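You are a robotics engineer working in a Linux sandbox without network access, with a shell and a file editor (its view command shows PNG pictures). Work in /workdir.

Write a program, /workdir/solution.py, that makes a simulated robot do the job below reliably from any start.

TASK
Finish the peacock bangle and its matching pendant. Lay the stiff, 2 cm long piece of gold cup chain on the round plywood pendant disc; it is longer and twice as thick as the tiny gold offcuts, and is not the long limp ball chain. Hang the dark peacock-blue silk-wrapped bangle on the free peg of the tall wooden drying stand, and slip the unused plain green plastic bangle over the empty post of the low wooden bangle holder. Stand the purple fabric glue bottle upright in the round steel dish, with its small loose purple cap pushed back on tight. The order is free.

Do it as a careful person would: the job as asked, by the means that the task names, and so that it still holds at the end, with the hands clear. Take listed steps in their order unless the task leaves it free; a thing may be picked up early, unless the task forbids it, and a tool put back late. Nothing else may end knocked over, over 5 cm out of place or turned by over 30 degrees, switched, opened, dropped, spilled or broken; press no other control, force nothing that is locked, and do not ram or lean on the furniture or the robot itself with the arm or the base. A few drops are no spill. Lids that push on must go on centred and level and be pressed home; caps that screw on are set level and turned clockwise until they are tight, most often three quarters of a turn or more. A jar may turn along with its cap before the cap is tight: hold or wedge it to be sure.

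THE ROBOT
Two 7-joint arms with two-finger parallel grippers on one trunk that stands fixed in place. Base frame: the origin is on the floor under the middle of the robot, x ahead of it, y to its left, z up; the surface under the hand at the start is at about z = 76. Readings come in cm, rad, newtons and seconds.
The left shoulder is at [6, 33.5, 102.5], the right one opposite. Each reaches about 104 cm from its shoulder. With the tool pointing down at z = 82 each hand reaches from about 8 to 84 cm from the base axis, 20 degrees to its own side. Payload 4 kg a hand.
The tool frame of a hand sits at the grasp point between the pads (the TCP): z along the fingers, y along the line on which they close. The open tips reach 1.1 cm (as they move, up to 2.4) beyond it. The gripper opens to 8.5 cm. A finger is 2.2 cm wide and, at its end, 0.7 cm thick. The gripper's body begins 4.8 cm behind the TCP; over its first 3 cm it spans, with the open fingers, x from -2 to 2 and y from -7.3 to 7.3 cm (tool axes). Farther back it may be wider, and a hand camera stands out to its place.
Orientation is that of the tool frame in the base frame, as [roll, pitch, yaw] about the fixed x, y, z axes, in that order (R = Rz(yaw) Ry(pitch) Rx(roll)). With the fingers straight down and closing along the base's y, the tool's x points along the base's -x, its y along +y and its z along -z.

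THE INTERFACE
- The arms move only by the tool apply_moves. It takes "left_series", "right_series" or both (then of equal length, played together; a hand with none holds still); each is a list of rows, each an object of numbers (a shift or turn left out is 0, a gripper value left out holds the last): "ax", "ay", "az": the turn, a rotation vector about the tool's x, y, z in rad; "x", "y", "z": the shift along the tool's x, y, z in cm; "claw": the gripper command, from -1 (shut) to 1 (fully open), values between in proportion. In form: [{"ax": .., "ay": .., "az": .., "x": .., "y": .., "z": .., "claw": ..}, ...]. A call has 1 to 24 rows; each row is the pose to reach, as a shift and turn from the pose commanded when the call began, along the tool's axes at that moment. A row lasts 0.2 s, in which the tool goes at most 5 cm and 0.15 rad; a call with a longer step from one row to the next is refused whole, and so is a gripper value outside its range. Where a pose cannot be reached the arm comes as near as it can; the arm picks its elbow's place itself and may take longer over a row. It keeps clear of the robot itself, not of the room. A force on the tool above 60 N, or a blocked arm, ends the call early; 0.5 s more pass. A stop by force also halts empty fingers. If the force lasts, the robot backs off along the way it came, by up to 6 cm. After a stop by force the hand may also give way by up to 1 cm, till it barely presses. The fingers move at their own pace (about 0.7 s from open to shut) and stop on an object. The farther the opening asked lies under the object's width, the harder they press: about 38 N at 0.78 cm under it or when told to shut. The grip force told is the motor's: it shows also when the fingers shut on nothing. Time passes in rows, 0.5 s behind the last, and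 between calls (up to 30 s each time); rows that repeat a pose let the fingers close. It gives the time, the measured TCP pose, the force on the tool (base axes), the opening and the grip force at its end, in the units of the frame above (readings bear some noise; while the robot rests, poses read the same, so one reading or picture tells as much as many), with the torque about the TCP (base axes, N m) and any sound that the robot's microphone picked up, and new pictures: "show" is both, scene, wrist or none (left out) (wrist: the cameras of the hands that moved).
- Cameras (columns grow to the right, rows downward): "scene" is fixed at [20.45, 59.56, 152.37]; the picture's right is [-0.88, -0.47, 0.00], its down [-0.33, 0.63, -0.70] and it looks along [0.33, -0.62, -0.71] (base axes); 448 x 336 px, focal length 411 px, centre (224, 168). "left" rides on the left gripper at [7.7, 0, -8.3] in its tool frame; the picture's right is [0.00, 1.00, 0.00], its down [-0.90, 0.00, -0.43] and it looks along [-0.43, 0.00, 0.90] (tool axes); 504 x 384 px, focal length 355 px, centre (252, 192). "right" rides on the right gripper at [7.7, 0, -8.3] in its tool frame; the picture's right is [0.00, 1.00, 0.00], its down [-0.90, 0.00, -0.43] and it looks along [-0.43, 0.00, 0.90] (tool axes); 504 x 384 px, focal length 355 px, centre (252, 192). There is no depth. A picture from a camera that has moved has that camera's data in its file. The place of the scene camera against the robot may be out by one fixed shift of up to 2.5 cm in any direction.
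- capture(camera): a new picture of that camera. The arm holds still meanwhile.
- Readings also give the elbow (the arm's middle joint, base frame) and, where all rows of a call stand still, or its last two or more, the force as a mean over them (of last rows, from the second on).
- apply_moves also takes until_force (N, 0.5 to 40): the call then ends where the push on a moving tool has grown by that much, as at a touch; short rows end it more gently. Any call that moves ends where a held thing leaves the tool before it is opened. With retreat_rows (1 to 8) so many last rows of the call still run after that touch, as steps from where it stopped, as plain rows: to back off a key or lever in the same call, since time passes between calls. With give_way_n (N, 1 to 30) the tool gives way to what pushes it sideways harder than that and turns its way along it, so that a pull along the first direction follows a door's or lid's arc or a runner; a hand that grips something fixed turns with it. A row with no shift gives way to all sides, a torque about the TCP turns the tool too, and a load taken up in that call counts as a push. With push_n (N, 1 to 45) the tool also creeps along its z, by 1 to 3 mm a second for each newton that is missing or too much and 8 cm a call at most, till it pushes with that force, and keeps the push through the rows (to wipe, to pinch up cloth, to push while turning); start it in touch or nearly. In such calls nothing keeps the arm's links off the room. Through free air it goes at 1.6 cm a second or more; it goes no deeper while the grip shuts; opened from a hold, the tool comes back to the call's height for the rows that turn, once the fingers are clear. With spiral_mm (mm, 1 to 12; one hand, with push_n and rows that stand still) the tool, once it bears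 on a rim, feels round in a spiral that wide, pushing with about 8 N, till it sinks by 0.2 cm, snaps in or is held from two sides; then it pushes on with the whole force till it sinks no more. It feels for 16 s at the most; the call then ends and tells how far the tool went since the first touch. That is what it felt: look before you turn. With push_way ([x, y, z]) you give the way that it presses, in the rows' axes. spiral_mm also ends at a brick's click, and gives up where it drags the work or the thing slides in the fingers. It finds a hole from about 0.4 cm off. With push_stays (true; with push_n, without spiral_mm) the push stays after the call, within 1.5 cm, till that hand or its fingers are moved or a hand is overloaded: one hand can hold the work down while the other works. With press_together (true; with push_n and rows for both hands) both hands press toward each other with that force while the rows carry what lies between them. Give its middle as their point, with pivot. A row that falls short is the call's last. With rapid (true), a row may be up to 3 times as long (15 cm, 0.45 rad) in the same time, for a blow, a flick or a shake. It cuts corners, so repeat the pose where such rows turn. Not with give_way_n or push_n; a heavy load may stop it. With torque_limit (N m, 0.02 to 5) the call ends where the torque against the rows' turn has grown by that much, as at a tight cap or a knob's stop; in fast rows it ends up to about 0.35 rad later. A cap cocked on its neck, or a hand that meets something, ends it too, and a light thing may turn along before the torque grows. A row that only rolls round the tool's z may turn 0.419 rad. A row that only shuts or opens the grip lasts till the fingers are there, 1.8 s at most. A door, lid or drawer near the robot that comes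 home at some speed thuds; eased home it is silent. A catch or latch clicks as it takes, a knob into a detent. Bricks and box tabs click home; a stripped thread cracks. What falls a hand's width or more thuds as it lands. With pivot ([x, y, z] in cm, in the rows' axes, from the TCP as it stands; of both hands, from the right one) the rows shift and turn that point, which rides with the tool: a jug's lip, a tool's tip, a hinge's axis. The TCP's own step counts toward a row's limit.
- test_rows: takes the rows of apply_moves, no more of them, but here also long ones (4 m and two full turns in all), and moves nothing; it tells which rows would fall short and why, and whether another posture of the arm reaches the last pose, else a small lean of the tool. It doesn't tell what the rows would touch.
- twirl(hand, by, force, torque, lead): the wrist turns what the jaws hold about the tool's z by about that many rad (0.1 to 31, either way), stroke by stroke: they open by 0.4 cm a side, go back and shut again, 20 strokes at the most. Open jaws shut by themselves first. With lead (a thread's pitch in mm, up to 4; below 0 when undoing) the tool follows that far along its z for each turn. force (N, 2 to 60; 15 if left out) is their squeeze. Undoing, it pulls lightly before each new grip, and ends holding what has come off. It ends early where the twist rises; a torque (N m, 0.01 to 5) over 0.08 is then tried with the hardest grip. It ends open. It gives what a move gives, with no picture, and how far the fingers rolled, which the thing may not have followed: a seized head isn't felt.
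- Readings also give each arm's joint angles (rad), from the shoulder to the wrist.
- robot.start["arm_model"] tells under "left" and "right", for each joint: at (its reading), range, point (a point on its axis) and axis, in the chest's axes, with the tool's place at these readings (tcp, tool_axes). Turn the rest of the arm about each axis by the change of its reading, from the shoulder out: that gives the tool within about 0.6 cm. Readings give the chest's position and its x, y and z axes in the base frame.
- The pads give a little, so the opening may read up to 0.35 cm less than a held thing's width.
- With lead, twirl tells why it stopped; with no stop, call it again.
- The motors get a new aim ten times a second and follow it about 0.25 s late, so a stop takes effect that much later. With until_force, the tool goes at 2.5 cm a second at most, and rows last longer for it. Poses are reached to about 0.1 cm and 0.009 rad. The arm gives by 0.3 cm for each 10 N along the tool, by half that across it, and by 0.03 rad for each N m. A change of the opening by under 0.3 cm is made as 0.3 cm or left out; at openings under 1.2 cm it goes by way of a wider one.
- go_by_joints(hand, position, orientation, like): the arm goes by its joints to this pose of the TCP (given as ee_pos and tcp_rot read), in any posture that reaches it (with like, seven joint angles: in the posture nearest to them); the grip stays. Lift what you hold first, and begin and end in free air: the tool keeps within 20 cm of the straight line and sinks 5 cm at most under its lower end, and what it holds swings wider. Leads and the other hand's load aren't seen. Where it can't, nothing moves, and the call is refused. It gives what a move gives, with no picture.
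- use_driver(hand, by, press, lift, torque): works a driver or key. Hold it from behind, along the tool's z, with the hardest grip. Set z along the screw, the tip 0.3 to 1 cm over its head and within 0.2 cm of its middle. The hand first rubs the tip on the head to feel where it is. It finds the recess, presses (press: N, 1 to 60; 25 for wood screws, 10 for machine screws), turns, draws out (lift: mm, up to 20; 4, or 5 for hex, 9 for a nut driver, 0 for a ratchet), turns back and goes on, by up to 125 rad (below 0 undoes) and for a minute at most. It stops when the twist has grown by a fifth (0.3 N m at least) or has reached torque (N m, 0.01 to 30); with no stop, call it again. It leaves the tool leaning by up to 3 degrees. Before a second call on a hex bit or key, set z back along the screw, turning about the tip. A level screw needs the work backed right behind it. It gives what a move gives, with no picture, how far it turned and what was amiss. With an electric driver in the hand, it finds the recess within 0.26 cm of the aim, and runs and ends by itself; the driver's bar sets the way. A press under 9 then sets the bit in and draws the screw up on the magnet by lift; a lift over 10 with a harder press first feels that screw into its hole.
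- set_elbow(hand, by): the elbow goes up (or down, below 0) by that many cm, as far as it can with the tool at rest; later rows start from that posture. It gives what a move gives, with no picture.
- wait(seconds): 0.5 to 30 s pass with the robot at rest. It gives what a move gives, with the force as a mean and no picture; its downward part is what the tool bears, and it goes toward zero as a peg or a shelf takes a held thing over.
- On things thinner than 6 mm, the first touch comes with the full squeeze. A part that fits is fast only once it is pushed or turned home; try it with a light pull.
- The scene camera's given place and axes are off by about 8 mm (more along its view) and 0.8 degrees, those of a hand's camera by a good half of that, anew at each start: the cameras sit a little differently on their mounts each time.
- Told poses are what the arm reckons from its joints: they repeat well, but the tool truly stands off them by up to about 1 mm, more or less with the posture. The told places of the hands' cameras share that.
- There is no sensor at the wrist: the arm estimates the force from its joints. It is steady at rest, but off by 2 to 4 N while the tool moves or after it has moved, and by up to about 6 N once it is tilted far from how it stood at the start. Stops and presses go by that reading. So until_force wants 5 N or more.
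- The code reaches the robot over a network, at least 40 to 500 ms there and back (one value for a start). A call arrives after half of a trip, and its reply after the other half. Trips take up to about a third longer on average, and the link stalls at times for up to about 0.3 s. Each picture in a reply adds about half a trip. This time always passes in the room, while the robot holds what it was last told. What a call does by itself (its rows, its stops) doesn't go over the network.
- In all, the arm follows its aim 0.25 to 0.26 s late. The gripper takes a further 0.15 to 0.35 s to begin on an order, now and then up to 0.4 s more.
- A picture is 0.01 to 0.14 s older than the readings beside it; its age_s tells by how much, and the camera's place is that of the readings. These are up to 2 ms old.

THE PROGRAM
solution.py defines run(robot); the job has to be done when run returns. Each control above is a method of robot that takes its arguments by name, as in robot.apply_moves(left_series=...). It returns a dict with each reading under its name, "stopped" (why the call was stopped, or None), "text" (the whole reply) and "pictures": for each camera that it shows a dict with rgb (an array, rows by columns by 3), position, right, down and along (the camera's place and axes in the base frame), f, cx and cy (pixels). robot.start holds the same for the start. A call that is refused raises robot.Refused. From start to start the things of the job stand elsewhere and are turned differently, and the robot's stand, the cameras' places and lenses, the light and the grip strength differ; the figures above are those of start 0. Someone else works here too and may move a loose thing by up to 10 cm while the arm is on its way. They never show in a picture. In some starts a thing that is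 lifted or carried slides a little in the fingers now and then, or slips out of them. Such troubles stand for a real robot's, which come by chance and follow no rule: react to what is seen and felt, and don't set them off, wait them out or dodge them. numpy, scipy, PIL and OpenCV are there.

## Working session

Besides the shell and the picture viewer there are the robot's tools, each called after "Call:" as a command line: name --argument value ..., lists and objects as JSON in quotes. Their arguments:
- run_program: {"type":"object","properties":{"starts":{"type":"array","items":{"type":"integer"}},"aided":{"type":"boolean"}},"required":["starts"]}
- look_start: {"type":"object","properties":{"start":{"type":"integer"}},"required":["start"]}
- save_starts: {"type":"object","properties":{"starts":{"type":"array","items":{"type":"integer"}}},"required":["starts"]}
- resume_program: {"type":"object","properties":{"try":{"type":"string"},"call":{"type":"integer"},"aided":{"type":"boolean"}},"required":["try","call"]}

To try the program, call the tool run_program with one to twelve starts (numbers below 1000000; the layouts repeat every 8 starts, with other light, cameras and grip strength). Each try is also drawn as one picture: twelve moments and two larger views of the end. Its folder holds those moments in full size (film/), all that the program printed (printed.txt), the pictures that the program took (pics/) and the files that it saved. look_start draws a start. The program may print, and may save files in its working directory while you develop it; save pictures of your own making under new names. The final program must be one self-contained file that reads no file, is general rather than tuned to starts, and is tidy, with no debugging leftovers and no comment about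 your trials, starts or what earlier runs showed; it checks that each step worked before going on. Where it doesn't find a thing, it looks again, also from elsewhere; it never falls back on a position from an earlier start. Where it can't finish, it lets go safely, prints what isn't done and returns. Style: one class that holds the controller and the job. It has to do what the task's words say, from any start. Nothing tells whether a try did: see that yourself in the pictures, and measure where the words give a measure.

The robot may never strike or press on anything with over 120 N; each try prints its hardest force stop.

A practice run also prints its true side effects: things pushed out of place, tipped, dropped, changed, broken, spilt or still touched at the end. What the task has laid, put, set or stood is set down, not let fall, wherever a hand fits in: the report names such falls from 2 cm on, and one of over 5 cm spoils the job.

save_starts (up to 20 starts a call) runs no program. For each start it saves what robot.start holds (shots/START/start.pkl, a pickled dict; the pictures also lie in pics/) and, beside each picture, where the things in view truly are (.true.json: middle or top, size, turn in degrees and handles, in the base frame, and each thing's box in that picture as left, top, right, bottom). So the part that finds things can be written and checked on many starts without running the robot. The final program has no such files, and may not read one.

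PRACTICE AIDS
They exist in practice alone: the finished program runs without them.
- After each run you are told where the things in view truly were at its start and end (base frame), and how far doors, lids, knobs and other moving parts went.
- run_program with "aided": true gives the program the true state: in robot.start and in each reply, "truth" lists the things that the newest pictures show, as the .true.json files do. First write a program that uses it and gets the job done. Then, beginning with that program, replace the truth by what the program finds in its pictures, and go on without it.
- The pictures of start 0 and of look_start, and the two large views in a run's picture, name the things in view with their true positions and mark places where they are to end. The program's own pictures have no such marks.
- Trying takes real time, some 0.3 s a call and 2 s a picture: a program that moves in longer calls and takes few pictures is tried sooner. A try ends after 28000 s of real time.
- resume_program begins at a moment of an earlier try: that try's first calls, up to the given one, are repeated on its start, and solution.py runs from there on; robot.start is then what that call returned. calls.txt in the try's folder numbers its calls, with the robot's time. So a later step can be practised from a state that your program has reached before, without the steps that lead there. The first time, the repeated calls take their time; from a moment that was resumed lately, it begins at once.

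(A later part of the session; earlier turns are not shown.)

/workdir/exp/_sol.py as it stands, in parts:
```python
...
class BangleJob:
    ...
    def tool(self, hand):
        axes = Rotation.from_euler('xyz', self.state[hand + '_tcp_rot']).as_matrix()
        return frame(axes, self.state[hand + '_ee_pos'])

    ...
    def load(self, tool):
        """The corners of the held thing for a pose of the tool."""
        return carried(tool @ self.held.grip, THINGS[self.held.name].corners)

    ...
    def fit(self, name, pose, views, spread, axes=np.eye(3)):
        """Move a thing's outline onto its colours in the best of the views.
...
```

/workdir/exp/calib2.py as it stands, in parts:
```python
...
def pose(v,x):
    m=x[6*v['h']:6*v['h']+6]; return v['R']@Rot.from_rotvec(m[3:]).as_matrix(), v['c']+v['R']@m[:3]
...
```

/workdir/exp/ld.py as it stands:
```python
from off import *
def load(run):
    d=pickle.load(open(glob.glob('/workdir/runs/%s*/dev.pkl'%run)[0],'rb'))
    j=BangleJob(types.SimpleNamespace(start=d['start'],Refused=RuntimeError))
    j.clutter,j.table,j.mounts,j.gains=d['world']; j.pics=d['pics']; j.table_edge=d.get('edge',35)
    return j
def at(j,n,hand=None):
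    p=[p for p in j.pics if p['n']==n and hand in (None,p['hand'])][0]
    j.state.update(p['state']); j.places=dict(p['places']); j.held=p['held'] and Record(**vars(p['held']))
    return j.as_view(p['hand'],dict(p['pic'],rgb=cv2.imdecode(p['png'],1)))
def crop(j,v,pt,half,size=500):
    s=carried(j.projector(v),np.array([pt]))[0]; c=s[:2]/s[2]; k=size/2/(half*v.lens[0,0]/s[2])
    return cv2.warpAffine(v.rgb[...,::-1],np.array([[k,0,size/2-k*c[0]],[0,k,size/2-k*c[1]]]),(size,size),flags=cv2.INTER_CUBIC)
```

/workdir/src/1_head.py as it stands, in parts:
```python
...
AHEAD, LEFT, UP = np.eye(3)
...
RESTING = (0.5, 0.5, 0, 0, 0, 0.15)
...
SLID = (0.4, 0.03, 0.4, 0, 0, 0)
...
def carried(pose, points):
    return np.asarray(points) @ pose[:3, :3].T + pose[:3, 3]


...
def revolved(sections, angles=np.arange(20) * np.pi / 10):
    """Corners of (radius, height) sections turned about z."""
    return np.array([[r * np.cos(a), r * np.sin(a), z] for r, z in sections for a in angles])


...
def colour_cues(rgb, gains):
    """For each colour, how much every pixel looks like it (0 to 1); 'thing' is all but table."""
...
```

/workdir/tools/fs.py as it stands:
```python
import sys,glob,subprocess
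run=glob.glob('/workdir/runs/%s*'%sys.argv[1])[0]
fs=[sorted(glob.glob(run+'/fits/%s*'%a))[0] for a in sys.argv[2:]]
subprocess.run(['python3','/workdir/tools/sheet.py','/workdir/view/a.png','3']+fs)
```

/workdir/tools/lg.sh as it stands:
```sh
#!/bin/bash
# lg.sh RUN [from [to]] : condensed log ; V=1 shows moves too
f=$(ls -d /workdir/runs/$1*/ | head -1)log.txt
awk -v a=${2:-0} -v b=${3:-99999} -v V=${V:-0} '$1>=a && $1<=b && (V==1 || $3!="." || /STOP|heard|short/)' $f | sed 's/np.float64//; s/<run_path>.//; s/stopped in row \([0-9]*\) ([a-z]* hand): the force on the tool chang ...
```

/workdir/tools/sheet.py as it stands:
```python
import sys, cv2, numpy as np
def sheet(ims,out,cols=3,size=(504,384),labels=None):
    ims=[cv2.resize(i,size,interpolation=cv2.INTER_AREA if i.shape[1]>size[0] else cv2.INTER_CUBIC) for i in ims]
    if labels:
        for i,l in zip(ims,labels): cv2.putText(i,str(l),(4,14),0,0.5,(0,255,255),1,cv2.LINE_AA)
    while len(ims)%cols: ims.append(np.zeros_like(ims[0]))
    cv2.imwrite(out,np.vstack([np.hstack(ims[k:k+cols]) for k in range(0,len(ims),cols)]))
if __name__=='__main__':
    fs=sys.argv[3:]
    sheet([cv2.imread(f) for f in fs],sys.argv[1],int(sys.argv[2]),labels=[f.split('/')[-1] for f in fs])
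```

View /workdir/view/a.png

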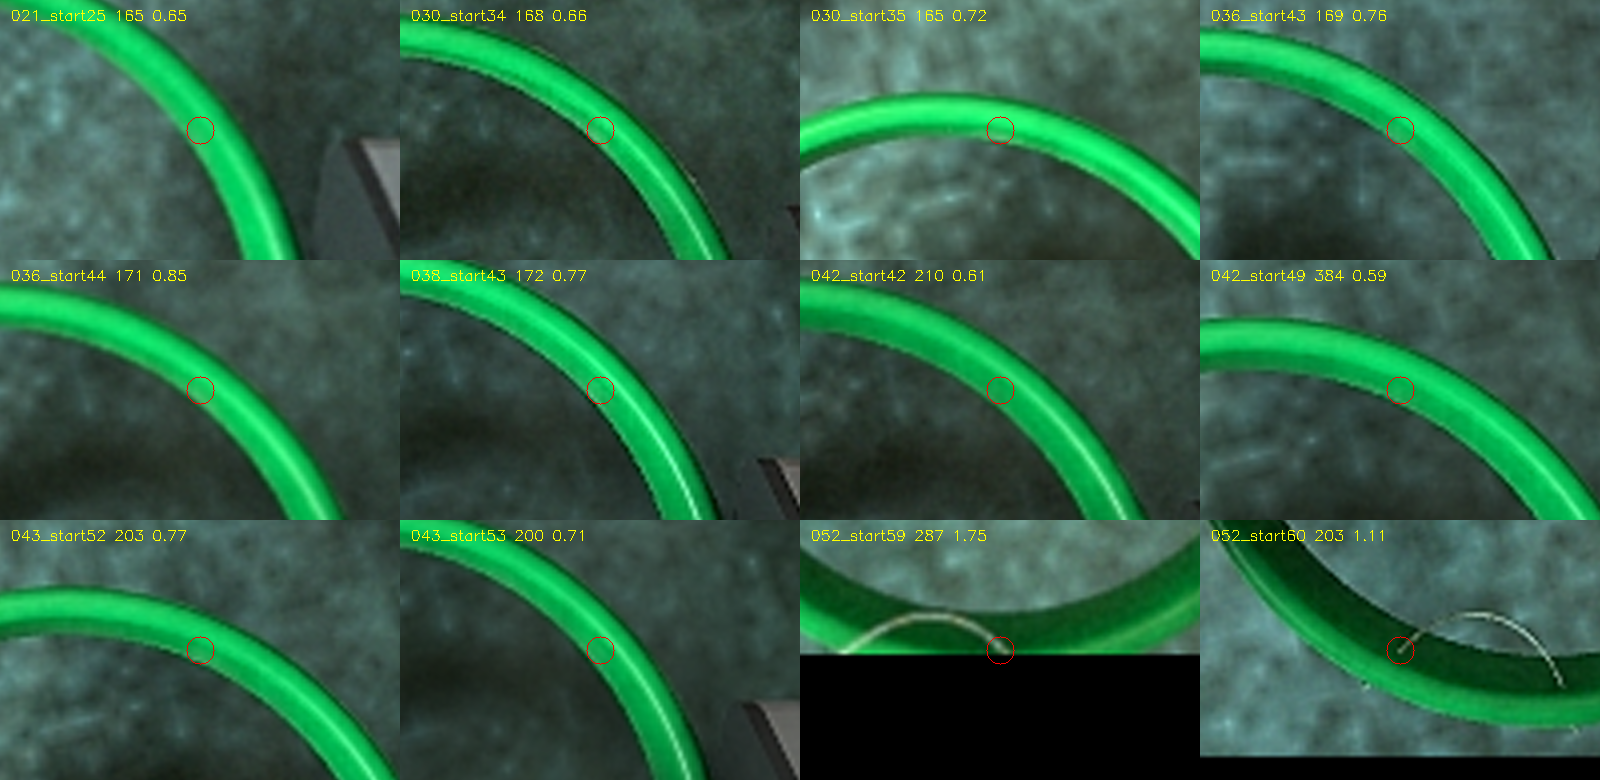

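```bash
cd /workdir/exp && cat > z4.py <<'E'
from off import *
D=pickle.load(open('inhand.pkl','rb'))
A=np.arange(240)*np.pi/120
def line(d,r,h,wall):
    P=d['P']; top=carried(P,revolved([(r,h*np.sign(P[2,2]))],A))
    seen=carried(d['proj'],top); px=(seen[:,1::-1]/seen[:,2:]).T
    im=cv2.GaussianBlur(d['rgb'],(0,0),0.6)+10.0
    pale=map_coordinates(im[...,0]/im[...,1],px,order=1)
    ok=map_coordinates(wall,px,order=0,cval=0)
    return (pale-median_filter(pale,21,mode='wrap'))*ok
G={}; R=[]
for d in D:
    if d['run'] not in G: G[d['run']]=pickle.load(open('/workdir/runs/%s/dev.pkl'%d['run'],'rb'))['world'][3]
    g=G[d['run']]['right']
    cue=colour_cues(d['rgb'],g)['green']
    res=[]
    for it in (0,1,2):
        wall=(binary_erosion(cv2.morphologyEx(cue,cv2.MORPH_CLOSE,np.ones((5,5)))>0.5,iterations=it) if it else True)&~d['hid']
        res.append(max(line(d,3.18,h,wall).max() for h in (0.55,0.4,0.2,0,-0.2,-0.35)))
    R.append((res,d['run'],d['n']))
for r in sorted(R,key=lambda r:-r[0][0])[:12]: print(np.round(r[0],2),r[1:])
E
python3 z4.py; ls /workdir/runs | grep -E "^01[1-9]" | tr '\n' ' '
```

```text
[0.55 0.55 0.55] ('052_start59', 287)
[0.39 0.39 0.39] ('052_start60', 203)
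[0.17 0.1  0.09] ('036_start42', 216)
[0.15 0.15 0.15] ('036_start45', 200)
[0.15 0.15 0.06] ('038_start40', 169)
[0.14 0.14 0.14] ('036_start42', 318)
[0.13 0.13 0.13] ('030_start35', 165)
[0.13 0.13 0.13] ('036_start44', 171)
[0.12 0.12 0.12] ('036_start47', 169)
[0.12 0.12 0.09] ('030_start39', 170)
[0.12 0.09 0.08] ('036_start40', 169)
[0.12 0.07 0.07] ('021_start29', 168)
011_start8 012_start8 013_start10 013_start12 013_start9 014_start10 015_start10 016_start10 017_start10 018_start10 019_start12 019_start16 019_start19 019_start21 019_start22 019_start9 
```

```bash
cd /workdir && W=200 tools/lg.sh 052_start61 | grep -v "FIT \(stand\|holder\|disc\|peacock\|chain\|green\)" | head -90
```

```text
 0 0 == survey 
 38 61 go_by_joints l 0 [50.01 60. 111.99] hd31 t20 w8.51 g0.0 F [3 -1 2] q [-0.6 0.2 0. 1.4 -0. 1.1 0.] e143 
 70 102 go_by_joints r 0 [49.99 -60.02 112.04] hd-30 t20 w8.51 g0.0 F [0 2 -2] q [-0.6 0.2 0. 1.4 -0. 1.2 0.] e143 
 70 102 CAL table 76.10
 70 102 FIT bottle [73.27 5.25 78.] ax [-1. -0.07 0.] d [0. 0. 0.] 0deg m0.96 v0.94 c0.08
 70 102 FIT cap [57.02 5.98 77.6] ax [0. 0. 1.] d [0. 0. 0.] 0deg m0.83 v1.00 c0.00
 70 102 FIT dish [93.19 -8.6 78.15] ax [0. 0. 1.] d [0. 0. 0.] 0deg m0.95 v0.97 c0.04
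 70 102 PLAN bottle ('left', (1.0))
 70 102 == pick bottle
 75 127 FIT bottle [73.22 5.27 78.] ax [-1. -0.06 0.] d [-0.05 0.02 0.] 0deg m0.95 v0.95 c0.01
 78 131 FIT bottle [73.12 5.3 78.] ax [-1. -0.07 0.] d [-0.1 0.02 0.] 1deg m0.95 v0.67 c0.01
 80 134 == lift 
 81 136 == set_aside 
 85 153 . l 15 {'until_force': 5} [63.16 13.06 83.81] hd45 t57f w3.84 g20.9 F [0 1 5] q [0.7 1. -0.1 1.5 1.3 1.2 0.7] e125 STOP r13 touch
 85 153 == release 
 87 157 == look_round 
 99 177 FIT cap [57.01 5.98 77.6] ax [0. 0. 1.] d [-0.01 0. 0.] 0deg m0.92 v1.00 c0.00
 99 177 FIT dish [93.19 -8.6 78.15] ax [0. 0. 1.] d [0. 0. 0.] 0deg m0.00 v0.00 c0.00
 99 177 FIT bottle [64.12 14.1 83.4] ax [0. 0. 1.] d [0. 0. 0.] 0deg m0.96 v0.95 c0.00
 99 177 PLAN cap ('right', (0.2))
 99 177 == pick cap
106 194 FIT cap [56.99 6. 77.6] ax [0. 0. 1.] d [-0.02 0.02 0.] 0deg m0.82 v0.99 c0.00
109 199 FIT cap [57. 5.95 77.6] ax [0. 0. 1.] d [0.01 -0.05 0.] 0deg m0.88 v0.95 c0.03
111 201 == lift 
112 203 == put cap
113 206 set_elbow r 0 [56.01 4.98 82.3] hd45 t55 w1.12 g20.8 F [2 2 2] q [0.4 0.9 -0.2 2.1 0.1 -0.7 0.2] e130 
120 223 . l 8 [55.46 22.69 96.02] hd-45 t90 w8.48 g0.0 F [2 0 2] q [0. 1. 0.6 2.3 -2. 2. 3.1] e124 left hand out of reach, approached as far as the arm can: row 5 (row 5: joint 6, 7 at its end (1 is a
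120 223 SETBACK glue cap the left hand fell short
121 224 == put cap
122 225 set_elbow l 0 [55.43 22.71 96.] hd-45 t90 w8.48 g0.1 F [2 0 2] q [0. 1. 0.5 2.3 -2. 2.1 3.1] e124 left hand out of reach, approached as far as the arm can: row 1
132 247 . l 8 [55.56 22.79 95.5] hd-45 t90 w8.48 g0.1 F [1 0 0] q [0. 1. 0.5 2.3 -2. 2.1 3.1] e124 left hand out of reach, approached as far as the arm can: row 6 (row 6: joint 6, 7 at its end (1 is a
132 247 SETBACK glue cap the left hand fell short
133 248 == put cap
134 249 set_elbow l 0 [55.57 22.8 95.52] hd-45 t90 w8.48 g0.0 F [2 0 0] q [0. 1. 0.5 2.3 -2. 2.1 3.1] e124 left hand out of reach, approached as far as the arm can: row 1
144 270 . l 8 [55.56 22.82 95.38] hd-45 t90 w8.48 g0.0 F [2 0 1] q [0. 1. 0.6 2.3 -2. 2.1 3.1] e124 left hand out of reach, approached as far as the arm can: row 6 (row 6: joint 6, 7 at its end (1 is 
144 270 SETBACK glue cap the left hand fell short
145 272 == set_aside 
146 273 set_elbow l 0 [55.56 22.84 95.41] hd-45 t90 w8.48 g0.0 F [2 0 1] q [0. 1. 0.6 2.3 -2. 2. 3.1] e124 left hand out of reach, approached as far as the arm can: row 1
154 303 . r 14 {'until_force': 5} [56.14 0.04 78.65] hd0 t40f w1.04 g20.9 F [0 -1 -1] q [1.1 0.9 0.4 1.9 1.7 0.2 0.6] e130 STOP r10 touch
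154 303 == release 
156 306 == look_round 
170 335 set_elbow l 0 [44.93 -3.45 104.51] hd16 t40 w8.48 g0.0 F [0 0 2] q [1.5 0.5 0.6 1.6 0.5 1. -1.5] e140 
174 340 FIT bottle [64.1 14.05 83.4] ax [0. 0. 1.] d [-0.03 -0.05 0.] 0deg m0.91 v0.87 c0.00
174 340 FIT dish [93.05 -8.94 78.15] ax [0. 0. 1.] d [-0.14 -0.34 0.] 0deg m0.93 v0.33 c0.01
174 340 FIT cap [58.5 0.07 76.67] ax [-0.99 -0.06 -0.09] d [0. 0. 0.] 0deg m0.88 v1.00 c0.00
174 340 PLAN cap ('right', (1.0))
174 340 PLAN cap ('right', (1.0))
174 340 == pick cap
183 363 FIT cap [58.7 0.2 76.67] ax [-0.99 -0.07 -0.09] d [0.2 0.14 0.] 1deg m0.93 v0.99 c0.03
186 368 FIT cap [58.68 0.19 76.67] ax [-0.99 -0.05 -0.09] d [-0.02 -0.01 0.] 1deg m0.73 v0.85 c0.15
188 371 == lift 
189 372 == put cap
197 402 . l 8 [55.57 22.62 95.41] hd-45 t90 w8.48 g0.0 F [4 1 2] q [0. 1. 0.5 2.3 -2. 2. 3.1] e124 left hand out of reach, approached as far as the arm can: row 6 (row 6: joint 6, 7 at its end (1 is a
197 402 SETBACK glue cap the left hand fell short
198 403 == put cap
199 404 set_elbow l 0 [55.58 22.64 95.46] hd-45 t90 w8.48 g0.0 F [4 1 2] q [0. 1. 0.5 2.3 -2. 2. 3.1] e124 left hand out of reach, approached as far as the arm can: row 1
209 426 . l 8 [55.6 22.66 95.39] hd-45 t90 w8.48 g0.0 F [2 1 1] q [0. 1. 0.5 2.3 -2. 2.1 3.1] e123 left hand out of reach, approached as far as the arm can: row 6 (row 6: joint 6, 7 at its end (1 is a
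209 426 SETBACK glue cap the left hand fell short
210 427 == put cap
211 428 set_elbow l 0 [55.6 22.67 95.43] hd-45 t90 w8.48 g0.0 F [2 1 1] q [0. 1. 0.5 2.3 -2. 2.1 3.1] e124 left hand out of reach, approached as far as the arm can: row 1
221 450 . l 8 [55.55 22.72 95.47] hd-45 t90 w8.48 g0.2 F [1 0 3] q [0. 1. 0.5 2.3 -2. 2.1 3.1] e124 left hand out of reach, approached as far as the arm can: row 6 (row 6: joint 6, 7 at its end (1 is 
221 450 SETBACK glue cap the left hand fell short
222 451 == set_aside 
223 452 set_elbow l 0 [55.55 22.74 95.49] hd-45 t90 w8.48 g0.1 F [1 0 3] q [0. 1. 0.5 2.3 -2. 2.1 3.1] e124 left hand out of reach, approached as far as the arm can: row 1
231 483 . r 14 {'until_force': 5} [56.99 0.04 78.93] hd0 t40f w1.09 g20.4 F [-1 2 1] q [1.1 0.9 0.5 1.8 1.4 0.1 0.8] e129 STOP r12 touch
231 483 == release 
233 486 PLAN bottle ('right', (0.1))
233 486 == pick bottle
239 500 FIT bottle [64.11 14.16 83.4] ax [0. 0. 1.] d [0.01 0.11 0.] 0deg m0.91 v0.93 c0.02
242 504 FIT bottle [64.13 14.14 83.4] ax [0. 0. 1.] d [0.02 -0.02 0.] 0deg m0.81 v0.96 c0.01
244 508 == lift 
245 509 == put bottle
255 534 FIT bottle slid [92.93 -8.69 86.92] ax [0. -0. 1.] d [-1.38 -0. 0.62] 0deg m0.77 v0.61 c0.27
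255 534 FIT bottle turned [92.83 -8.75 87.34] ax [-0.03 -0.01 1.] d [-1.09 0.03 0.3] 2deg m0.69 v0.58 c0.29
255 534 FIT dish [96.52 -9.64 78.15] ax [0. 0. 1.] d [3.33 -1.04 0.] 0deg m0.27 v0.27 c0.28
255 534 == look_round 
261 540 TEST left left hand would fall short: row 3, 4, 5, 6, 7, 8 (row 3: joint 5, 7 at its end (1 is at the shoulder); short by 1.3 cm and 0.052 rad; another posture of the arm reaches the last pose
263 552 go_by_joints l 0 [66.67 -1.52 112.07] hd-15 t90 w8.48 g0.1 F [0 0 2] q [0.7 0.6 0. 2. -0.5 -1. 0.3] e138 
269 562 FIT dish [99.22 -9.87 78.15] ax [0. 0. 1.] d [0. 0. 0.] 0deg m0.67 v0.54 c0.19
274 574 go_by_joints l 0 [49.99 60.02 112.1] hd30 t20 w8.48 g0.1 F [3 2 0] q [-0.6 0.2 0. 1.4 -0. 1.2 0.] e143 
283 591 FIT bottle slid [99.23 -9.89 87.06] ax [-0. 0. 1.] d [-1.31 -0. 0.81] 0deg m0.87 v0.67 c0.04
283 591 FIT bottle turned [99.25 -9.88 87.16] ax [-0.01 0. 1.] d [-1.21 -0. 0.77] 0deg m0.84 v0.67 c0.04
283 591 FIT dish [98.94 -9.76 78.15] ax [0. 0. 1.] d [-0.28 0.11 0.] 0deg m0.97 v0.38 c0.01
286 594 FIT bottle slid [98.91 -9.73 88.27] ax [0. -0. 1.] d [-0.24 0. 0.22] 0deg m0.87 v0.70 c0.05
286 594 FIT bottle turned [98.93 -9.73 88.29] ax [0.01 -0. 1.] d [-0.22 0. 0.23] 0deg m0.87 v0.70 c0.05
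286 594 FIT dish [98.98 -9.79 78.15] ax [0. 0. 1.] d [0.04 -0.03 0.] 0deg m0.97 v0.41 c0.01
287 596 == bring_in bottle
289 600 . r 12 {'until_force': 5} [97.96 -9.99 88.12] hd15 t57 w3.89 g20.6 F [1 1 0] q [0.2 1.2 -0.1 0.7 0.3 0.2 -0.2] e116 STOP r10 touch
291 600 FIT dish [98.99 -9.77 78.15] ax [0. 0. 1.] d [0.02 0.02 0.] 0deg m0.96 v0.30 c0.02
291 600 FIT bottle slid [99.05 -9.7 84.06] ax [-0. -0. 1.] d [0.08 0.01 -0.05] 0deg m0.78 v0.34 c0.00
```

```bash
cd /workdir && V=1 W=170 tools/lg.sh 052_start61 239 256; python3 tools/fs.py 052_start61 242_bottle 254_bottle 255_bottle 282_bottle 283_bottle 285_bottle && echo ok
```

```text
239 500 FIT bottle [64.11 14.16 83.4] ax [0. 0. 1.] d [0.01 0.11 0.] 0deg m0.91 v0.93 c0.02
240 501 . r 4 [60.19 10.25 86.92] hd45 t57 w5.99 g0.2 F [0 2 1] q [0.6 0.8 -0. 1.9 0.3 -0.6 -0.1] e132 
241 504 . r 13 {'until_force': 10} [63.19 13.19 84.18] hd45 t57 w5.99 g0.0 F [0 3 1] q [0.6 0.9 -0. 1.7 0.3 -0.5 -0.2] e129 
242 504 FIT bottle [64.13 14.14 83.4] ax [0. 0. 1.] d [0.02 -0.02 0.] 0deg m0.81 v0.96 c0.01
243 506 . r 3 [63.19 13.2 84.22] hd45 t57 w5.99 g0.1 F [0 3 0] q [0.6 0.9 -0. 1.8 0.3 -0.5 -0.2] e129 
244 508 . r 1 [63.19 13.21 84.21] hd45 t57 w3.84 g20.7 F [0 3 0] q [0.6 0.9 -0. 1.8 0.3 -0.5 -0.2] e129 
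244 508 == lift 
245 509 . r 5 [63.19 13.26 87.14] hd45 t57 w3.84 g20.8 F [2 4 1] q [0.6 0.8 -0. 1.7 0.3 -0.4 -0.2] e131 
245 509 == put bottle
247 521 . r 21 [83.16 -6.63 89.43] hd22 t56 w3.89 g21.2 F [0 2 -1] q [0.3 0.9 -0. 1.4 0.4 -0.2 -0.3] e128 
248 523 . r 8 [91.86 -8.98 89.17] hd15 t57 w3.89 g20.9 F [0 2 -2] q [0.3 1.1 0. 1.1 0.3 0. -0.3] e123 
249 524 . l 1 [49.99 59.91 112.13] hd30 t20 w8.48 g0.0 F [3 1 1] q [0.2 0.3 1.1 1.4 -0.4 1.2 0.4] e142 
251 530 . l 21 [77.5 12.02 112.16] hd-42 t73 w8.48 g0.1 F [2 2 0] q [0.2 0.6 0.4 1.6 -1.9 0.8 1.8] e137 
252 532 . l 7 [84.34 0.18 112.18] hd-45 t90 w8.48 g0.1 F [2 2 1] q [0.3 0.9 0.3 1.3 -2.3 0.9 2.3] e130 
253 534 . l 10 [84.47 0.06 86.35] hd-45 t90 w8.48 g0.1 F [3 0 1] q [0.3 1.3 0.2 1.3 -2.6 1.2 2.7] e112 
255 534 FIT bottle slid [92.93 -8.69 86.92] ax [0. -0. 1.] d [-1.38 -0. 0.62] 0deg m0.77 v0.61 c0.27
255 534 FIT bottle turned [92.83 -8.75 87.34] ax [-0.03 -0.01 1.] d [-1.09 0.03 0.3] 2deg m0.69 v0.58 c0.29
255 534 FIT dish [96.52 -9.64 78.15] ax [0. 0. 1.] d [3.33 -1.04 0.] 0deg m0.27 v0.27 c0.28
255 534 == look_round 
256 536 . l 1 [84.47 0.05 86.4] hd-45 t90 w8.48 g0.1 F [3 0 1] q [0.3 1.3 0.2 1.3 -2.6 1.2 2.7] e112 
ok
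```

View /workdir/view/a.png

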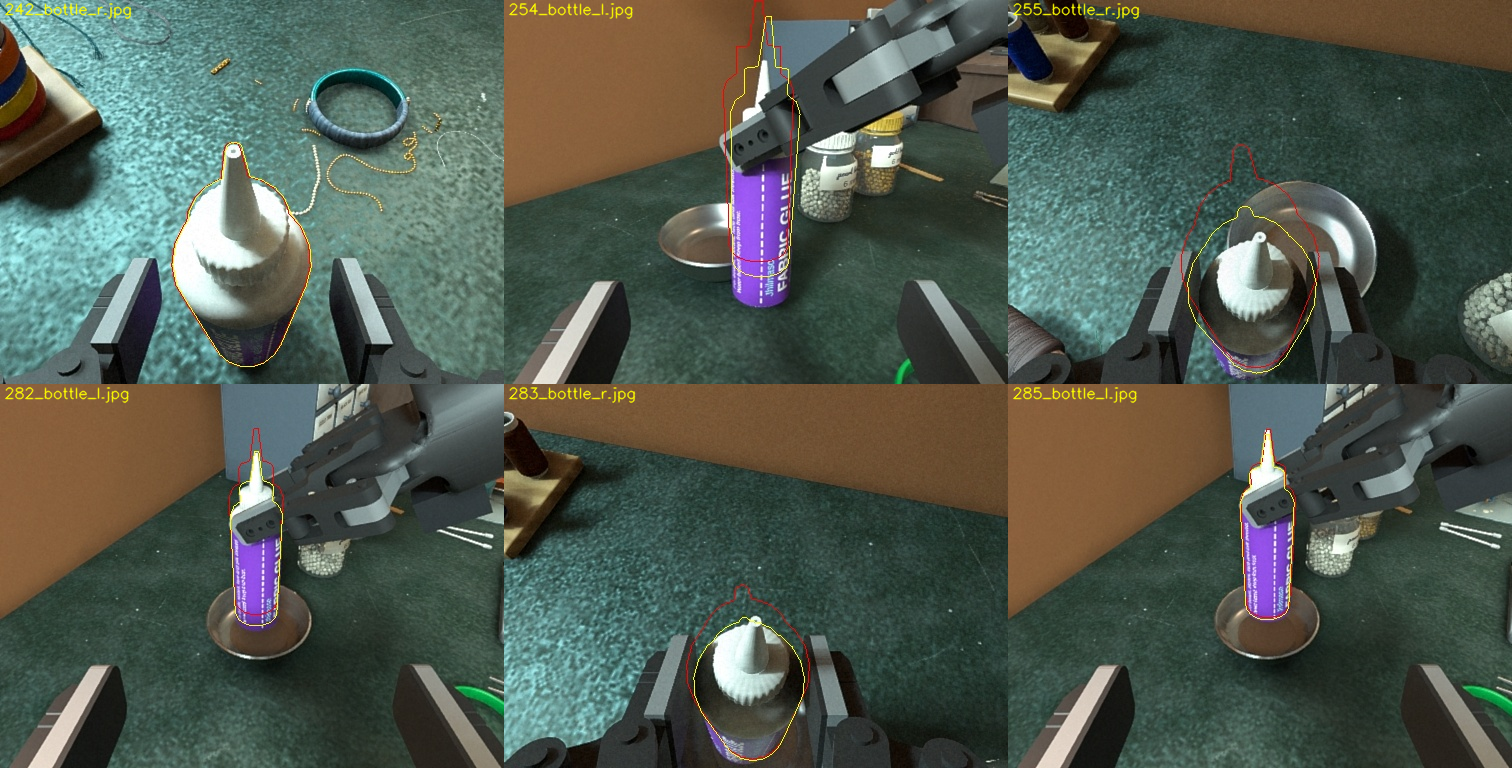

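```bash
cd /workdir && W=170 tools/lg.sh 052_start59 99 215 | grep -v "FIT \(stand\|holder\|disc\|peacock\|chain\|green\|dish\)" | head -70; echo; W=170 tools/lg.sh 052_start56 95 135 | grep -v "FIT \(stand\|holder\|disc\|peacock\|chain\|green\|dish\)" | head -22
```

```text
105 191 FIT cap [51.97 1.01 77.51] ax [0. 0. 1.] d [-0.11 -0. 0.] 0deg m0.87 v1.00 c0.00
108 196 FIT cap [51.97 0.95 77.51] ax [0. 0. 1.] d [-0.01 -0.06 0.] 0deg m0.89 v0.95 c0.00
110 199 == lift 
111 200 == put cap
120 219 FIT cap slid [60.21 -5.95 93.82] ax [0. 0. 1.] d [0.12 -0.01 0.02] 0deg m0.75 v0.35 c0.04
120 219 FIT cap turned [60.15 -5.92 93.83] ax [-0.09 0.05 1.] d [0.09 -0.01 -0.04] 6deg m0.83 v0.32 c0.03
120 219 FIT bottle [60.03 -6.31 83.31] ax [0. 0. 1.] d [-0.01 -0.33 0.] 0deg m0.95 v0.31 c0.01
123 221 FIT cap slid [60.02 -6.28 93.71] ax [0. 0. 1.] d [0.01 -0.01 0.01] 0deg m0.77 v0.36 c0.03
123 221 FIT cap turned [59.95 -6.25 93.71] ax [-0.07 0.04 1.] d [-0.03 -0. -0.04] 5deg m0.84 v0.35 c0.02
123 221 FIT bottle [60.04 -6.31 83.31] ax [0. 0. 1.] d [0.01 -0.01 0.] 0deg m0.95 v0.32 c0.01
124 223 == bring_in cap
125 225 . l 9 {'until_force': 8} [58.77 -5.61 93.77] hd-30 t56 w1.15 g25.6 F [-1 0 0] q [0.5 0.6 -0.3 2. 2.5 0.5 -2.5] e137 STOP r7 touch
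125 225 SETBACK glue cap it met something on its way in
127 228 == put cap
138 247 FIT cap slid [59.98 -6.25 93.64] ax [0. -0.01 1.] d [-0.05 -0.01 -0.01] 0deg m0.84 v0.33 c0.00
138 247 FIT cap turned [59.94 -6.24 93.63] ax [-0.07 0.04 1.] d [-0.08 -0. -0.05] 5deg m0.91 v0.31 c0.00
138 247 FIT bottle [60.2 -6.24 83.31] ax [0. 0. 1.] d [0.15 0.08 0.] 0deg m0.91 v0.58 c0.01
141 249 FIT cap slid [60.18 -6.22 93.79] ax [0. 0. 1.] d [0.05 -0.01 -0.06] 0deg m0.85 v0.33 c0.00
141 249 FIT cap turned [60.13 -6.2 93.76] ax [-0.06 0.04 1.] d [-0. -0. -0.08] 4deg m0.90 v0.32 c0.00
141 249 FIT bottle [60.23 -6.19 83.31] ax [0. 0. 1.] d [0.03 0.04 0.] 0deg m0.91 v0.58 c0.01
142 251 == bring_in cap
143 253 . l 9 {'until_force': 8} [59.09 -5.52 93.72] hd-30 t56 w1.15 g25.5 F [-1 0 1] q [0.4 0.6 -0.3 2. 2.5 0.5 -2.5] e137 STOP r7 touch
143 253 SETBACK glue cap it met something on its way in
145 256 == put cap
157 276 FIT cap slid [60.3 -6.2 93.66] ax [-0. 0. 1.] d [0. -0.01 0.05] 0deg m0.73 v0.30 c0.06
157 276 FIT cap turned [60.26 -6.18 93.63] ax [-0.1 0.06 0.99] d [-0.04 -0. 0.03] 6deg m0.81 v0.29 c0.05
157 276 FIT bottle [60.13 -6.29 83.31] ax [0. 0. 1.] d [-0.1 -0.1 0.] 0deg m0.88 v0.51 c0.10
160 278 FIT cap slid [60.24 -6.28 93.68] ax [-0. 0. 1.] d [-0.02 -0.01 0.08] 0deg m0.77 v0.33 c0.06
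160 278 FIT cap turned [60.16 -6.25 93.68] ax [-0.09 0.06 0.99] d [-0.07 -0. 0.01] 6deg m0.85 v0.30 c0.05
160 278 FIT bottle [60.06 -6.3 83.31] ax [0. 0. 1.] d [-0.06 -0.01 0.] 0deg m0.88 v0.51 c0.10
163 280 FIT cap slid [60.01 -6.27 93.69] ax [-0. -0.01 1.] d [0.02 -0. -0.02] 0deg m0.77 v0.34 c0.06
163 280 FIT cap turned [59.96 -6.24 93.66] ax [-0.08 0.04 1.] d [-0.04 0. -0.05] 5deg m0.84 v0.33 c0.05
163 280 FIT bottle [60.11 -6.27 83.31] ax [0. 0. 1.] d [0.04 0.03 0.] 0deg m0.89 v0.50 c0.10
164 282 == bring_in cap
165 284 . l 9 {'until_force': 8} [58.8 -5.62 93.75] hd-30 t56 w1.15 g25.5 F [-2 0 0] q [0.4 0.6 -0.4 2. 2.5 0.5 -2.5] e137 STOP r7 touch
165 284 SETBACK glue cap it met something on its way in
167 287 == set_aside 
174 315 set_elbow l 0 [56.24 6.06 95.23] hd-0 t40f w1.15 g25.9 F [0 1 -1] q [1.3 0.6 0.9 1.9 3.1 -0.3 -0.6] e138 left hand out of reach, approached as far as the arm can:
176 320 . l 15 {'until_force': 5} [56.26 6.05 78.51] hd0 t40f w1.15 g26.2 F [-2 0 1] q [1.1 0.9 0.5 2. 2.6 0.2 -0.3] e130 STOP r11 touch
176 320 == release 
178 323 == look_round 
180 328 set_elbow l 0 [50.49 6. 85.41] hd0 t40f w8.50 g0.1 F [-1 1 -1] q [1.1 0.6 0.3 2.1 1.7 0.3 0.7] e137 
191 348 FIT bottle [60.03 -5.89 83.31] ax [0. 0. 1.] d [-0.08 0.38 0.] 0deg m0.96 v0.96 c0.01
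191 348 FIT cap [58.48 6.25 76.58] ax [-1. -0.03 -0.09] d [0. 0. 0.] 0deg m0.86 v1.00 c0.00
191 348 PLAN cap ('right', (1.1))
191 348 PLAN cap ('right', (1.1))
191 348 == pick cap
199 373 FIT cap [58.68 6.14 76.58] ax [-1. -0.04 -0.09] d [0.21 -0.11 0.] 0deg m0.89 v1.00 c0.14
202 378 FIT cap [58.67 6.07 76.58] ax [-1. -0.02 -0.09] d [-0.02 -0.07 0.] 1deg m0.66 v0.95 c0.34
204 380 == lift 
205 382 == put cap
214 413 FIT cap slid [59.74 -5.88 93.83] ax [0. 0.01 1.] d [-0.03 -0.01 -0.25] 0deg m0.86 v0.59 c0.18
214 413 FIT cap turned [59.74 -5.88 93.84] ax [0. 0.01 1.] d [-0.02 -0.02 -0.25] 0deg m0.86 v0.59 c0.18
214 413 FIT bottle [60.04 -5.82 83.31] ax [0. 0. 1.] d [0.01 0.07 0.] 0deg m0.95 v0.53 c0.05

101 192 FIT cap [51.96 -3.84 77.43] ax [0. 0. 1.] d [-0.01 0.07 0.] 0deg m0.91 v1.00 c0.02
101 192 FIT bottle [53.97 8.04 83.23] ax [0. 0. 1.] d [0. 0. 0.] 0deg m0.94 v0.96 c0.00
101 192 PLAN cap ('right', (0.5))
101 192 == pick cap
107 211 set_elbow r 0 [43.24 -3.85 111.97] hd-0 t55 w2.55 g0.1 F [-2 2 2] q [-1.2 -0.2 -2.2 1.9 1. 0.8 -1.7] e144 
109 215 FIT cap [51.96 -3.8 77.43] ax [0. 0. 1.] d [0. 0.04 0.] 0deg m0.93 v1.00 c0.00
111 218 . r 13 {'until_force': 10} [46.57 -3.6 82.15] hd-1 t55 w2.55 g0.1 F [-3 1 2] q [-2.1 -0.8 -3.1 2.2 2.1 0.9 -3.1] e131 right hand out of reach, approached as far a
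111 218 SETBACK glue cap the fingers met something
113 221 PLAN cap ('left', (0.6))
113 221 == pick cap
116 231 set_elbow r 0 [47.91 -42.24 111.96] hd-13 t30 w2.55 g0.1 F [-1 1 2] q [-2. 0.2 -2. 1.8 0.3 0.9 -0.4] e144 
123 245 FIT cap [51.93 -3.88 77.43] ax [0. 0. 1.] d [-0.03 -0.08 0.] 0deg m0.93 v1.00 c0.00
126 250 FIT cap [51.88 -3.92 77.43] ax [0. 0. 1.] d [-0.05 -0.05 0.] 0deg m0.97 v0.93 c0.00
128 254 == lift 
129 255 == put cap
130 257 set_elbow l 0 [50.98 -3.45 82.33] hd-30 t47 w1.12 g21.6 F [2 -1 -1] q [0.6 0.7 -0.2 2.2 2.6 0.6 -2.8] e133 
```

```bash
cd /workdir && V=1 W=260 tools/lg.sh 052_start56 101 113 | grep -v FIT; python3 tools/fs.py 052_start59 119_bottle 120_bottle 137_bottle 138_bottle 162_bottle 163_bottle && echo ok
```

```text
101 192 PLAN cap ('right', (0.5))
101 192 == pick cap
103 201 . l 23 [50.08 60.02 111.78] hd29 t20 w8.47 g0.0 F [2 -1 0] q [-0.5 0.2 0.1 1.4 -0.1 1.1 0.1] e143 
104 203 . r 1 [50.01 -60.01 112.07] hd-30 t20 w2.55 g0.0 F [1 1 1] q [-0.6 0.2 0. 1.4 -0. 1.2 0.] e143 
106 208 . r 22 [43.23 -3.87 111.93] hd-0 t55 w2.55 g0.0 F [-2 1 3] q [-0.9 -0.5 -1.5 1.9 0.4 0.5 -1.1] e140 
107 211 set_elbow r 0 [43.24 -3.85 111.97] hd-0 t55 w2.55 g0.1 F [-2 2 2] q [-1.2 -0.2 -2.2 1.9 1. 0.8 -1.7] e144 
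108 215 . r 10 [43.21 -3.92 84.34] hd-0 t55 w2.55 g0.1 F [-2 1 1] q [-2. -0.7 -3.1 2.3 2. 0.9 -3.1] e133 
110 217 . r 4 [46.58 -3.6 82.16] hd-1 t55 w2.55 g0.0 F [-3 0 2] q [-2.1 -0.8 -3.1 2.2 2.1 0.9 -3.1] e131 
111 218 . r 13 {'until_force': 10} [46.57 -3.6 82.15] hd-1 t55 w2.55 g0.1 F [-3 1 2] q [-2.1 -0.8 -3.1 2.2 2.1 0.9 -3.1] e131 right hand out of reach, approached as far as the arm can: row 1 (row 1: joint 3, 7 at its end (1 is at the shoulder); short by 0.6 cm
111 218 SETBACK glue cap the fingers met something
113 221 . r 5 [43.17 -3.94 84.34] hd-0 t55 w2.55 g0.1 F [-2 1 2] q [-2. -0.7 -3.1 2.3 2. 0.9 -3.1] e133 
113 221 PLAN cap ('left', (0.6))
113 221 == pick cap
ok
```

View /workdir/view/a.png

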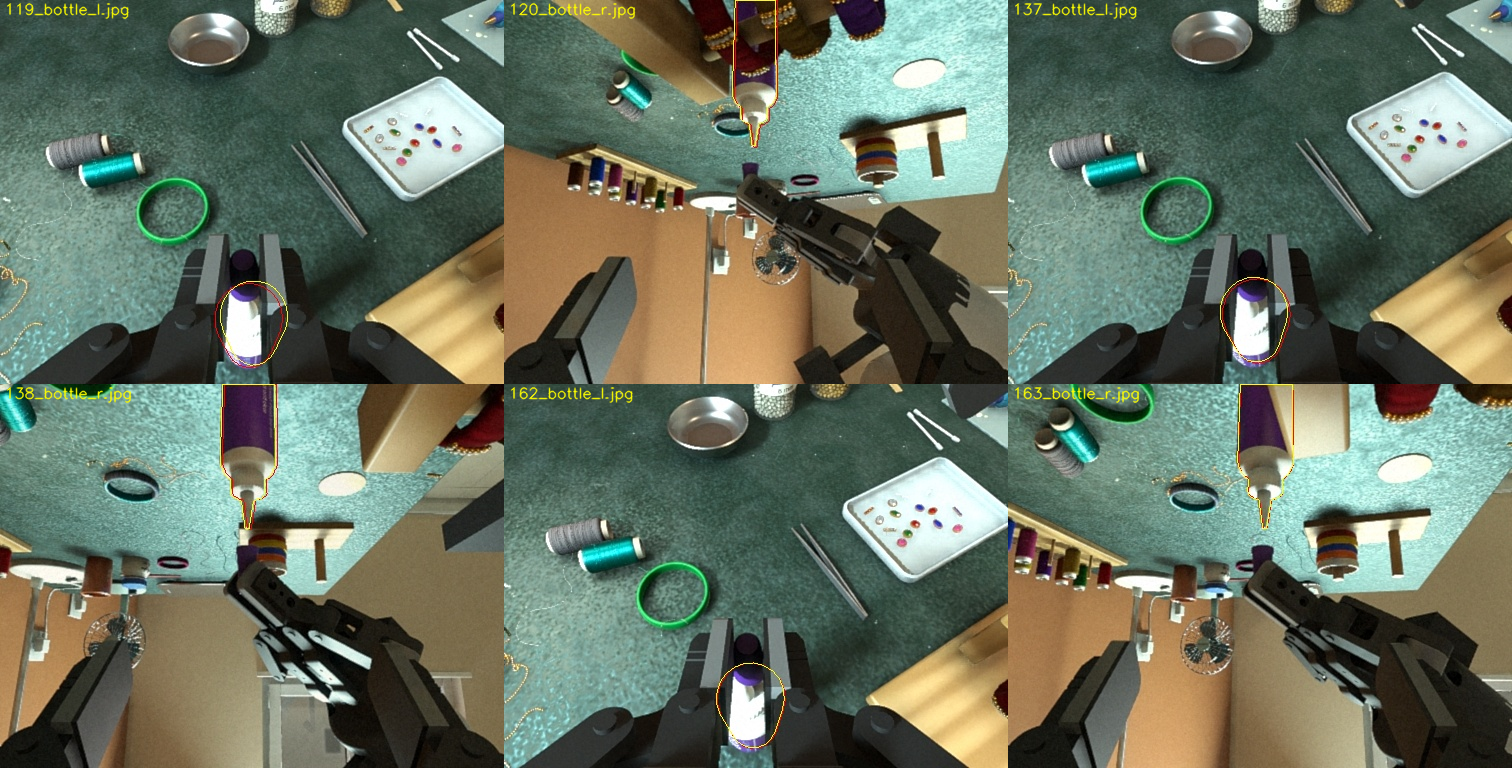

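```bash
cd /workdir/exp && cat > z6.py <<'E'
from ld import *
import os,re
for d in sorted(glob.glob('/workdir/runs/0[45]*_start*/')):
    run=os.path.basename(d[:-1])
    if run[:3] not in ('043','052'): continue
    L=open(d+'log.txt').read().split('\n')
    ns=sorted({int(l.split()[0]) for l in L if 'FIT cap slid' in l})
    j=load(run); first=None
    for n in ns[:1] if '59' not in run else ns[:5:2]:
        V=[at(j,n-1),at(j,n)]
        if first is None: first=j.places['bottle']
        j.places['bottle']=first
        h=j.held.hand; T=j.tool(h); ax=np.column_stack([np.cross(T[:3,1],UP),T[:3,1],UP])
        out=[]
        for vs in ([v for v in V if v.hand==h],[v for v in V if v.hand!=h],V):
            f=j.fit('bottle',first,vs,RESTING); out.append(((f.pose[:3,3]-first[:3,3])@ax)[:2].round(2).tolist()+[round(f.visible,2)])
        print(run,n,'own',out[0],'watch',out[1],'both',out[2])
E
python3 z6.py | sed 's/np.float64//g'
```

```text
043_start49 122 own [0.03, -0.0, (0.23)] watch [-0.03, -0.01, (0.95)] both [-0.02, -0.0, (0.71)]
043_start50 120 own [0.26, -0.08, (0.27)] watch [-0.05, -0.03, (0.99)] both [-0.03, -0.01, (0.76)]
043_start52 121 own [-0.02, -0.01, (0.32)] watch [0.01, 0.14, (0.59)] both [0.01, 0.14, (0.53)]
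043_start53 122 own [0.03, 0.03, (0.31)] watch [0.0, -0.01, (0.98)] both [0.01, -0.01, (0.8)]
052_start54 124 own [0.0, -0.17, (0.33)] watch [-0.1, 0.03, (0.98)] both [-0.1, 0.03, (0.74)]
052_start55 128 own [0.2, -0.02, (0.4)] watch [0.08, -0.19, (0.63)] both [0.12, -0.18, (0.57)]
052_start56 139 own [0.05, -0.01, (0.22)] watch [0.08, -0.19, (0.74)] both [0.06, -0.13, (0.63)]
052_start57 121 own [0.13, -0.12, (0.22)] watch [0.05, -0.09, (0.96)] both [0.06, -0.08, (0.75)]
052_start58 121 own [0.19, -0.11, (0.33)] watch [-0.13, 0.13, (0.82)] both [-0.11, 0.15, (0.69)]
052_start59 120 own [0.11, -0.03, (0.35)] watch [-0.26, 0.3, (0.31)] both [-0.15, 0.29, (0.31)]
052_start59 138 own [0.11, 0.02, (0.37)] watch [-0.29, 0.15, (0.67)] both [-0.12, -0.09, (0.59)]
052_start59 157 own [0.11, 0.05, (0.4)] watch [-0.24, 0.27, (0.57)] both [-0.19, 0.28, (0.51)]
052_start60 122 own [0.06, -0.07, (0.34)] watch [-0.05, 0.02, (0.98)] both [-0.04, 0.03, (0.75)]
052_start61 507 own [0.14, 0.28, (0.25)] watch [0.04, -0.13, (0.47)] both [0.03, -0.06, (0.41)]
```

```bash
cd /workdir/exp && cat > z7.py <<'E'
from ld import *
import os,re
R=[]
for d in sorted(glob.glob('/workdir/runs/0[345]*_start*/')):
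    run=os.path.basename(d[:-1])
    if run[:3] not in ('036','042','043','052'): continue
    j=load(run)
    P=[p for p in j.pics if p['held'] and p['held'].name=='bottle' and p['hand']==p['held'].hand]
    for p in P[:(3 if '61' in run else 1)]:
        v=at(j,p['n']); j.capped=run[:3] in('043','052') and '61' not in run
        T=j.tool(v.hand); pose=T@j.held.grip; out=[]
        for sp in (SLID,(1.2,0.03,1.2,0,0,0),(1.2,0.03,1.2,0,0.15,0)):
            t=time.time(); f=j.fit('bottle',pose,[v],sp,T[:3,:3]); dd=(np.linalg.inv(pose)@f.pose)[:3,3]
            out.append('[%5.2f %5.2f] m%.2f'%(dd[0],dd[2],f.match))
        ax=pose[:3,:3]; f=j.fit('bottle',pose,[v],(0.3,0.03,1.5,0,0,0),ax); dd=(np.linalg.inv(pose)@f.pose)[:3,3]
        print(run,p['n'],*out,'axial [%5.2f %5.2f] m%.2f'%(dd[0],dd[2],f.match),'%.2fs'%(time.time()-t),sep='  ')
E
python3 z7.py
```

```text
036_start40  90  [-0.13 -0.09] m0.77  [-0.69  0.44] m0.77  [-1.03  0.13] m0.77  axial [-0.30 -0.17] m0.78  0.04s
036_start41  90  [ 0.07  0.43] m0.87  [ 0.05  0.50] m0.86  [ 1.99  2.50] m0.82  axial [ 0.06  0.53] m0.85  0.04s
036_start42  119  [ 0.11  0.07] m0.77  [ 1.87  1.61] m0.76  [ 1.72  1.58] m0.76  axial [ 0.06  0.06] m0.77  0.03s
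036_start43  92  [ 0.11  0.16] m0.86  [ 1.87  1.79] m0.84  [ 1.52  1.89] m0.83  axial [ 0.61  0.68] m0.84  0.03s
036_start44  91  [-0.18  0.01] m0.86  [ 1.20  1.43] m0.86  [ 1.69  1.43] m0.86  axial [ 1.15  1.37] m0.87  0.04s
036_start45  123  [ 2.03  1.84] m0.91  [ 2.23  2.11] m0.89  [ 1.24  2.43] m0.89  axial [ 2.06  1.92] m0.90  0.03s
036_start46  156  [-0.07 -0.15] m0.84  [-0.15 -0.27] m0.83  [ 0.27 -0.27] m0.83  axial [ 0.01 -0.02] m0.82  0.03s
036_start47  90  [ 0.11  0.18] m0.86  [ 1.74  1.73] m0.81  [ 3.11  1.45] m0.81  axial [ 0.12  0.27] m0.86  0.04s
042_start41  91  [-0.32  0.25] m0.86  [ 2.19  2.51] m0.84  [ 1.69  2.83] m0.83  axial [ 0.59  1.03] m0.84  0.03s
042_start42  128  [ 0.16  0.26] m0.82  [ 1.81  1.79] m0.78  [ 1.68  1.69] m0.79  axial [ 0.14  0.27] m0.81  0.03s
042_start45  94  [ 2.09  1.58] m0.94  [ 2.28  1.88] m0.92  [ 2.18  1.87] m0.93  axial [ 1.99  1.55] m0.92  0.03s
042_start48  92  [ 0.19 -0.11] m0.85  [ 0.53 -0.24] m0.84  [ 0.88 -0.39] m0.89  axial [-0.06 -0.43] m0.86  0.03s
042_start49  92  [-0.00  0.24] m0.86  [ 1.81  2.08] m0.82  [ 1.46  2.21] m0.82  axial [ 0.03  0.31] m0.85  0.03s
042_start50  91  [ 1.52  1.62] m0.85  [ 1.65  1.98] m0.82  [ 2.34  1.65] m0.85  axial [ 1.10  1.37] m0.82  0.04s
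042_start51  93  [ 0.89  0.82] m0.86  [ 2.06  2.06] m0.82  [ 2.72  1.85] m0.84  axial [ 0.13  0.18] m0.82  0.03s
042_start52  90  [-0.02  0.26] m0.88  [ 1.74  1.94] m0.86  [ 2.06  1.96] m0.86  axial [ 0.46  0.81] m0.83  0.03s
043_start49  174  [-0.06 -0.56] m0.88  [-0.10 -0.65] m0.88  [ 0.93 -0.94] m0.88  axial [ 0.13 -0.34] m0.86  0.03s
043_start50  199  [-0.15 -0.18] m0.79  [-0.23 -0.27] m0.79  [ 5.13  1.02] m0.81  axial [ 0.14  0.24] m0.75  0.03s
043_start52  168  [-0.05 -0.07] m0.86  [-0.05 -0.11] m0.87  [ 2.52 -0.16] m0.85  axial [-0.05 -0.10] m0.87  0.03s
043_start53  167  [-0.09 -0.26] m0.86  [-0.16 -0.32] m0.86  [ 5.04  1.00] m0.83  axial [-0.13 -0.26] m0.85  0.03s
052_start54  171  [-0.05 -0.22] m0.89  [-0.07 -0.29] m0.89  [ 2.06 -0.17] m0.86  axial [-0.02 -0.19] m0.89  0.03s
052_start55  177  [ 0.01 -0.11] m0.82  [-0.11 -0.22] m0.82  [ 0.56 -0.33] m0.82  axial [-0.06 -0.21] m0.82  0.03s
052_start56  188  [-0.01 -0.81] m0.87  [ 0.26 -0.52] m0.84  [-0.19 -0.49] m0.84  axial [ 0.22 -0.58] m0.85  0.03s
052_start57  163  [-0.07 -0.21] m0.87  [-0.09 -0.24] m0.87  [ 0.31 -0.32] m0.87  axial [-0.06 -0.21] m0.87  0.03s
052_start58  174  [-0.05 -0.06] m0.84  [-0.04 -0.06] m0.84  [ 4.42  0.81] m0.85  axial [-0.04 -0.07] m0.84  0.03s
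052_start59  258  [ 0.16  0.10] m0.84  [ 0.21  0.12] m0.84  [ 2.15  0.35] m0.81  axial [ 0.22  0.19] m0.83  0.03s
052_start60  169  [-0.09 -0.26] m0.91  [-0.07 -0.27] m0.90  [ 0.89 -0.51] m0.90  axial [-0.06 -0.25] m0.91  0.03s
052_start61  255  [ 0.45 -0.64] m0.66  [ 0.35 -1.21] m0.68  [-1.36 -0.25] m0.67  axial [ 0.22 -1.46] m0.69  0.02s
052_start61  283  [ 0.58 -0.46] m0.65  [ 0.33 -1.07] m0.67  [-0.24 -0.81] m0.66  axial [ 0.19 -1.45] m0.68  0.03s
052_start61  286  [ 0.21  0.27] m0.66  [ 0.32  0.53] m0.66  [-0.34  1.16] m0.65  axial [ 0.11  0.01] m0.66  0.03s
```

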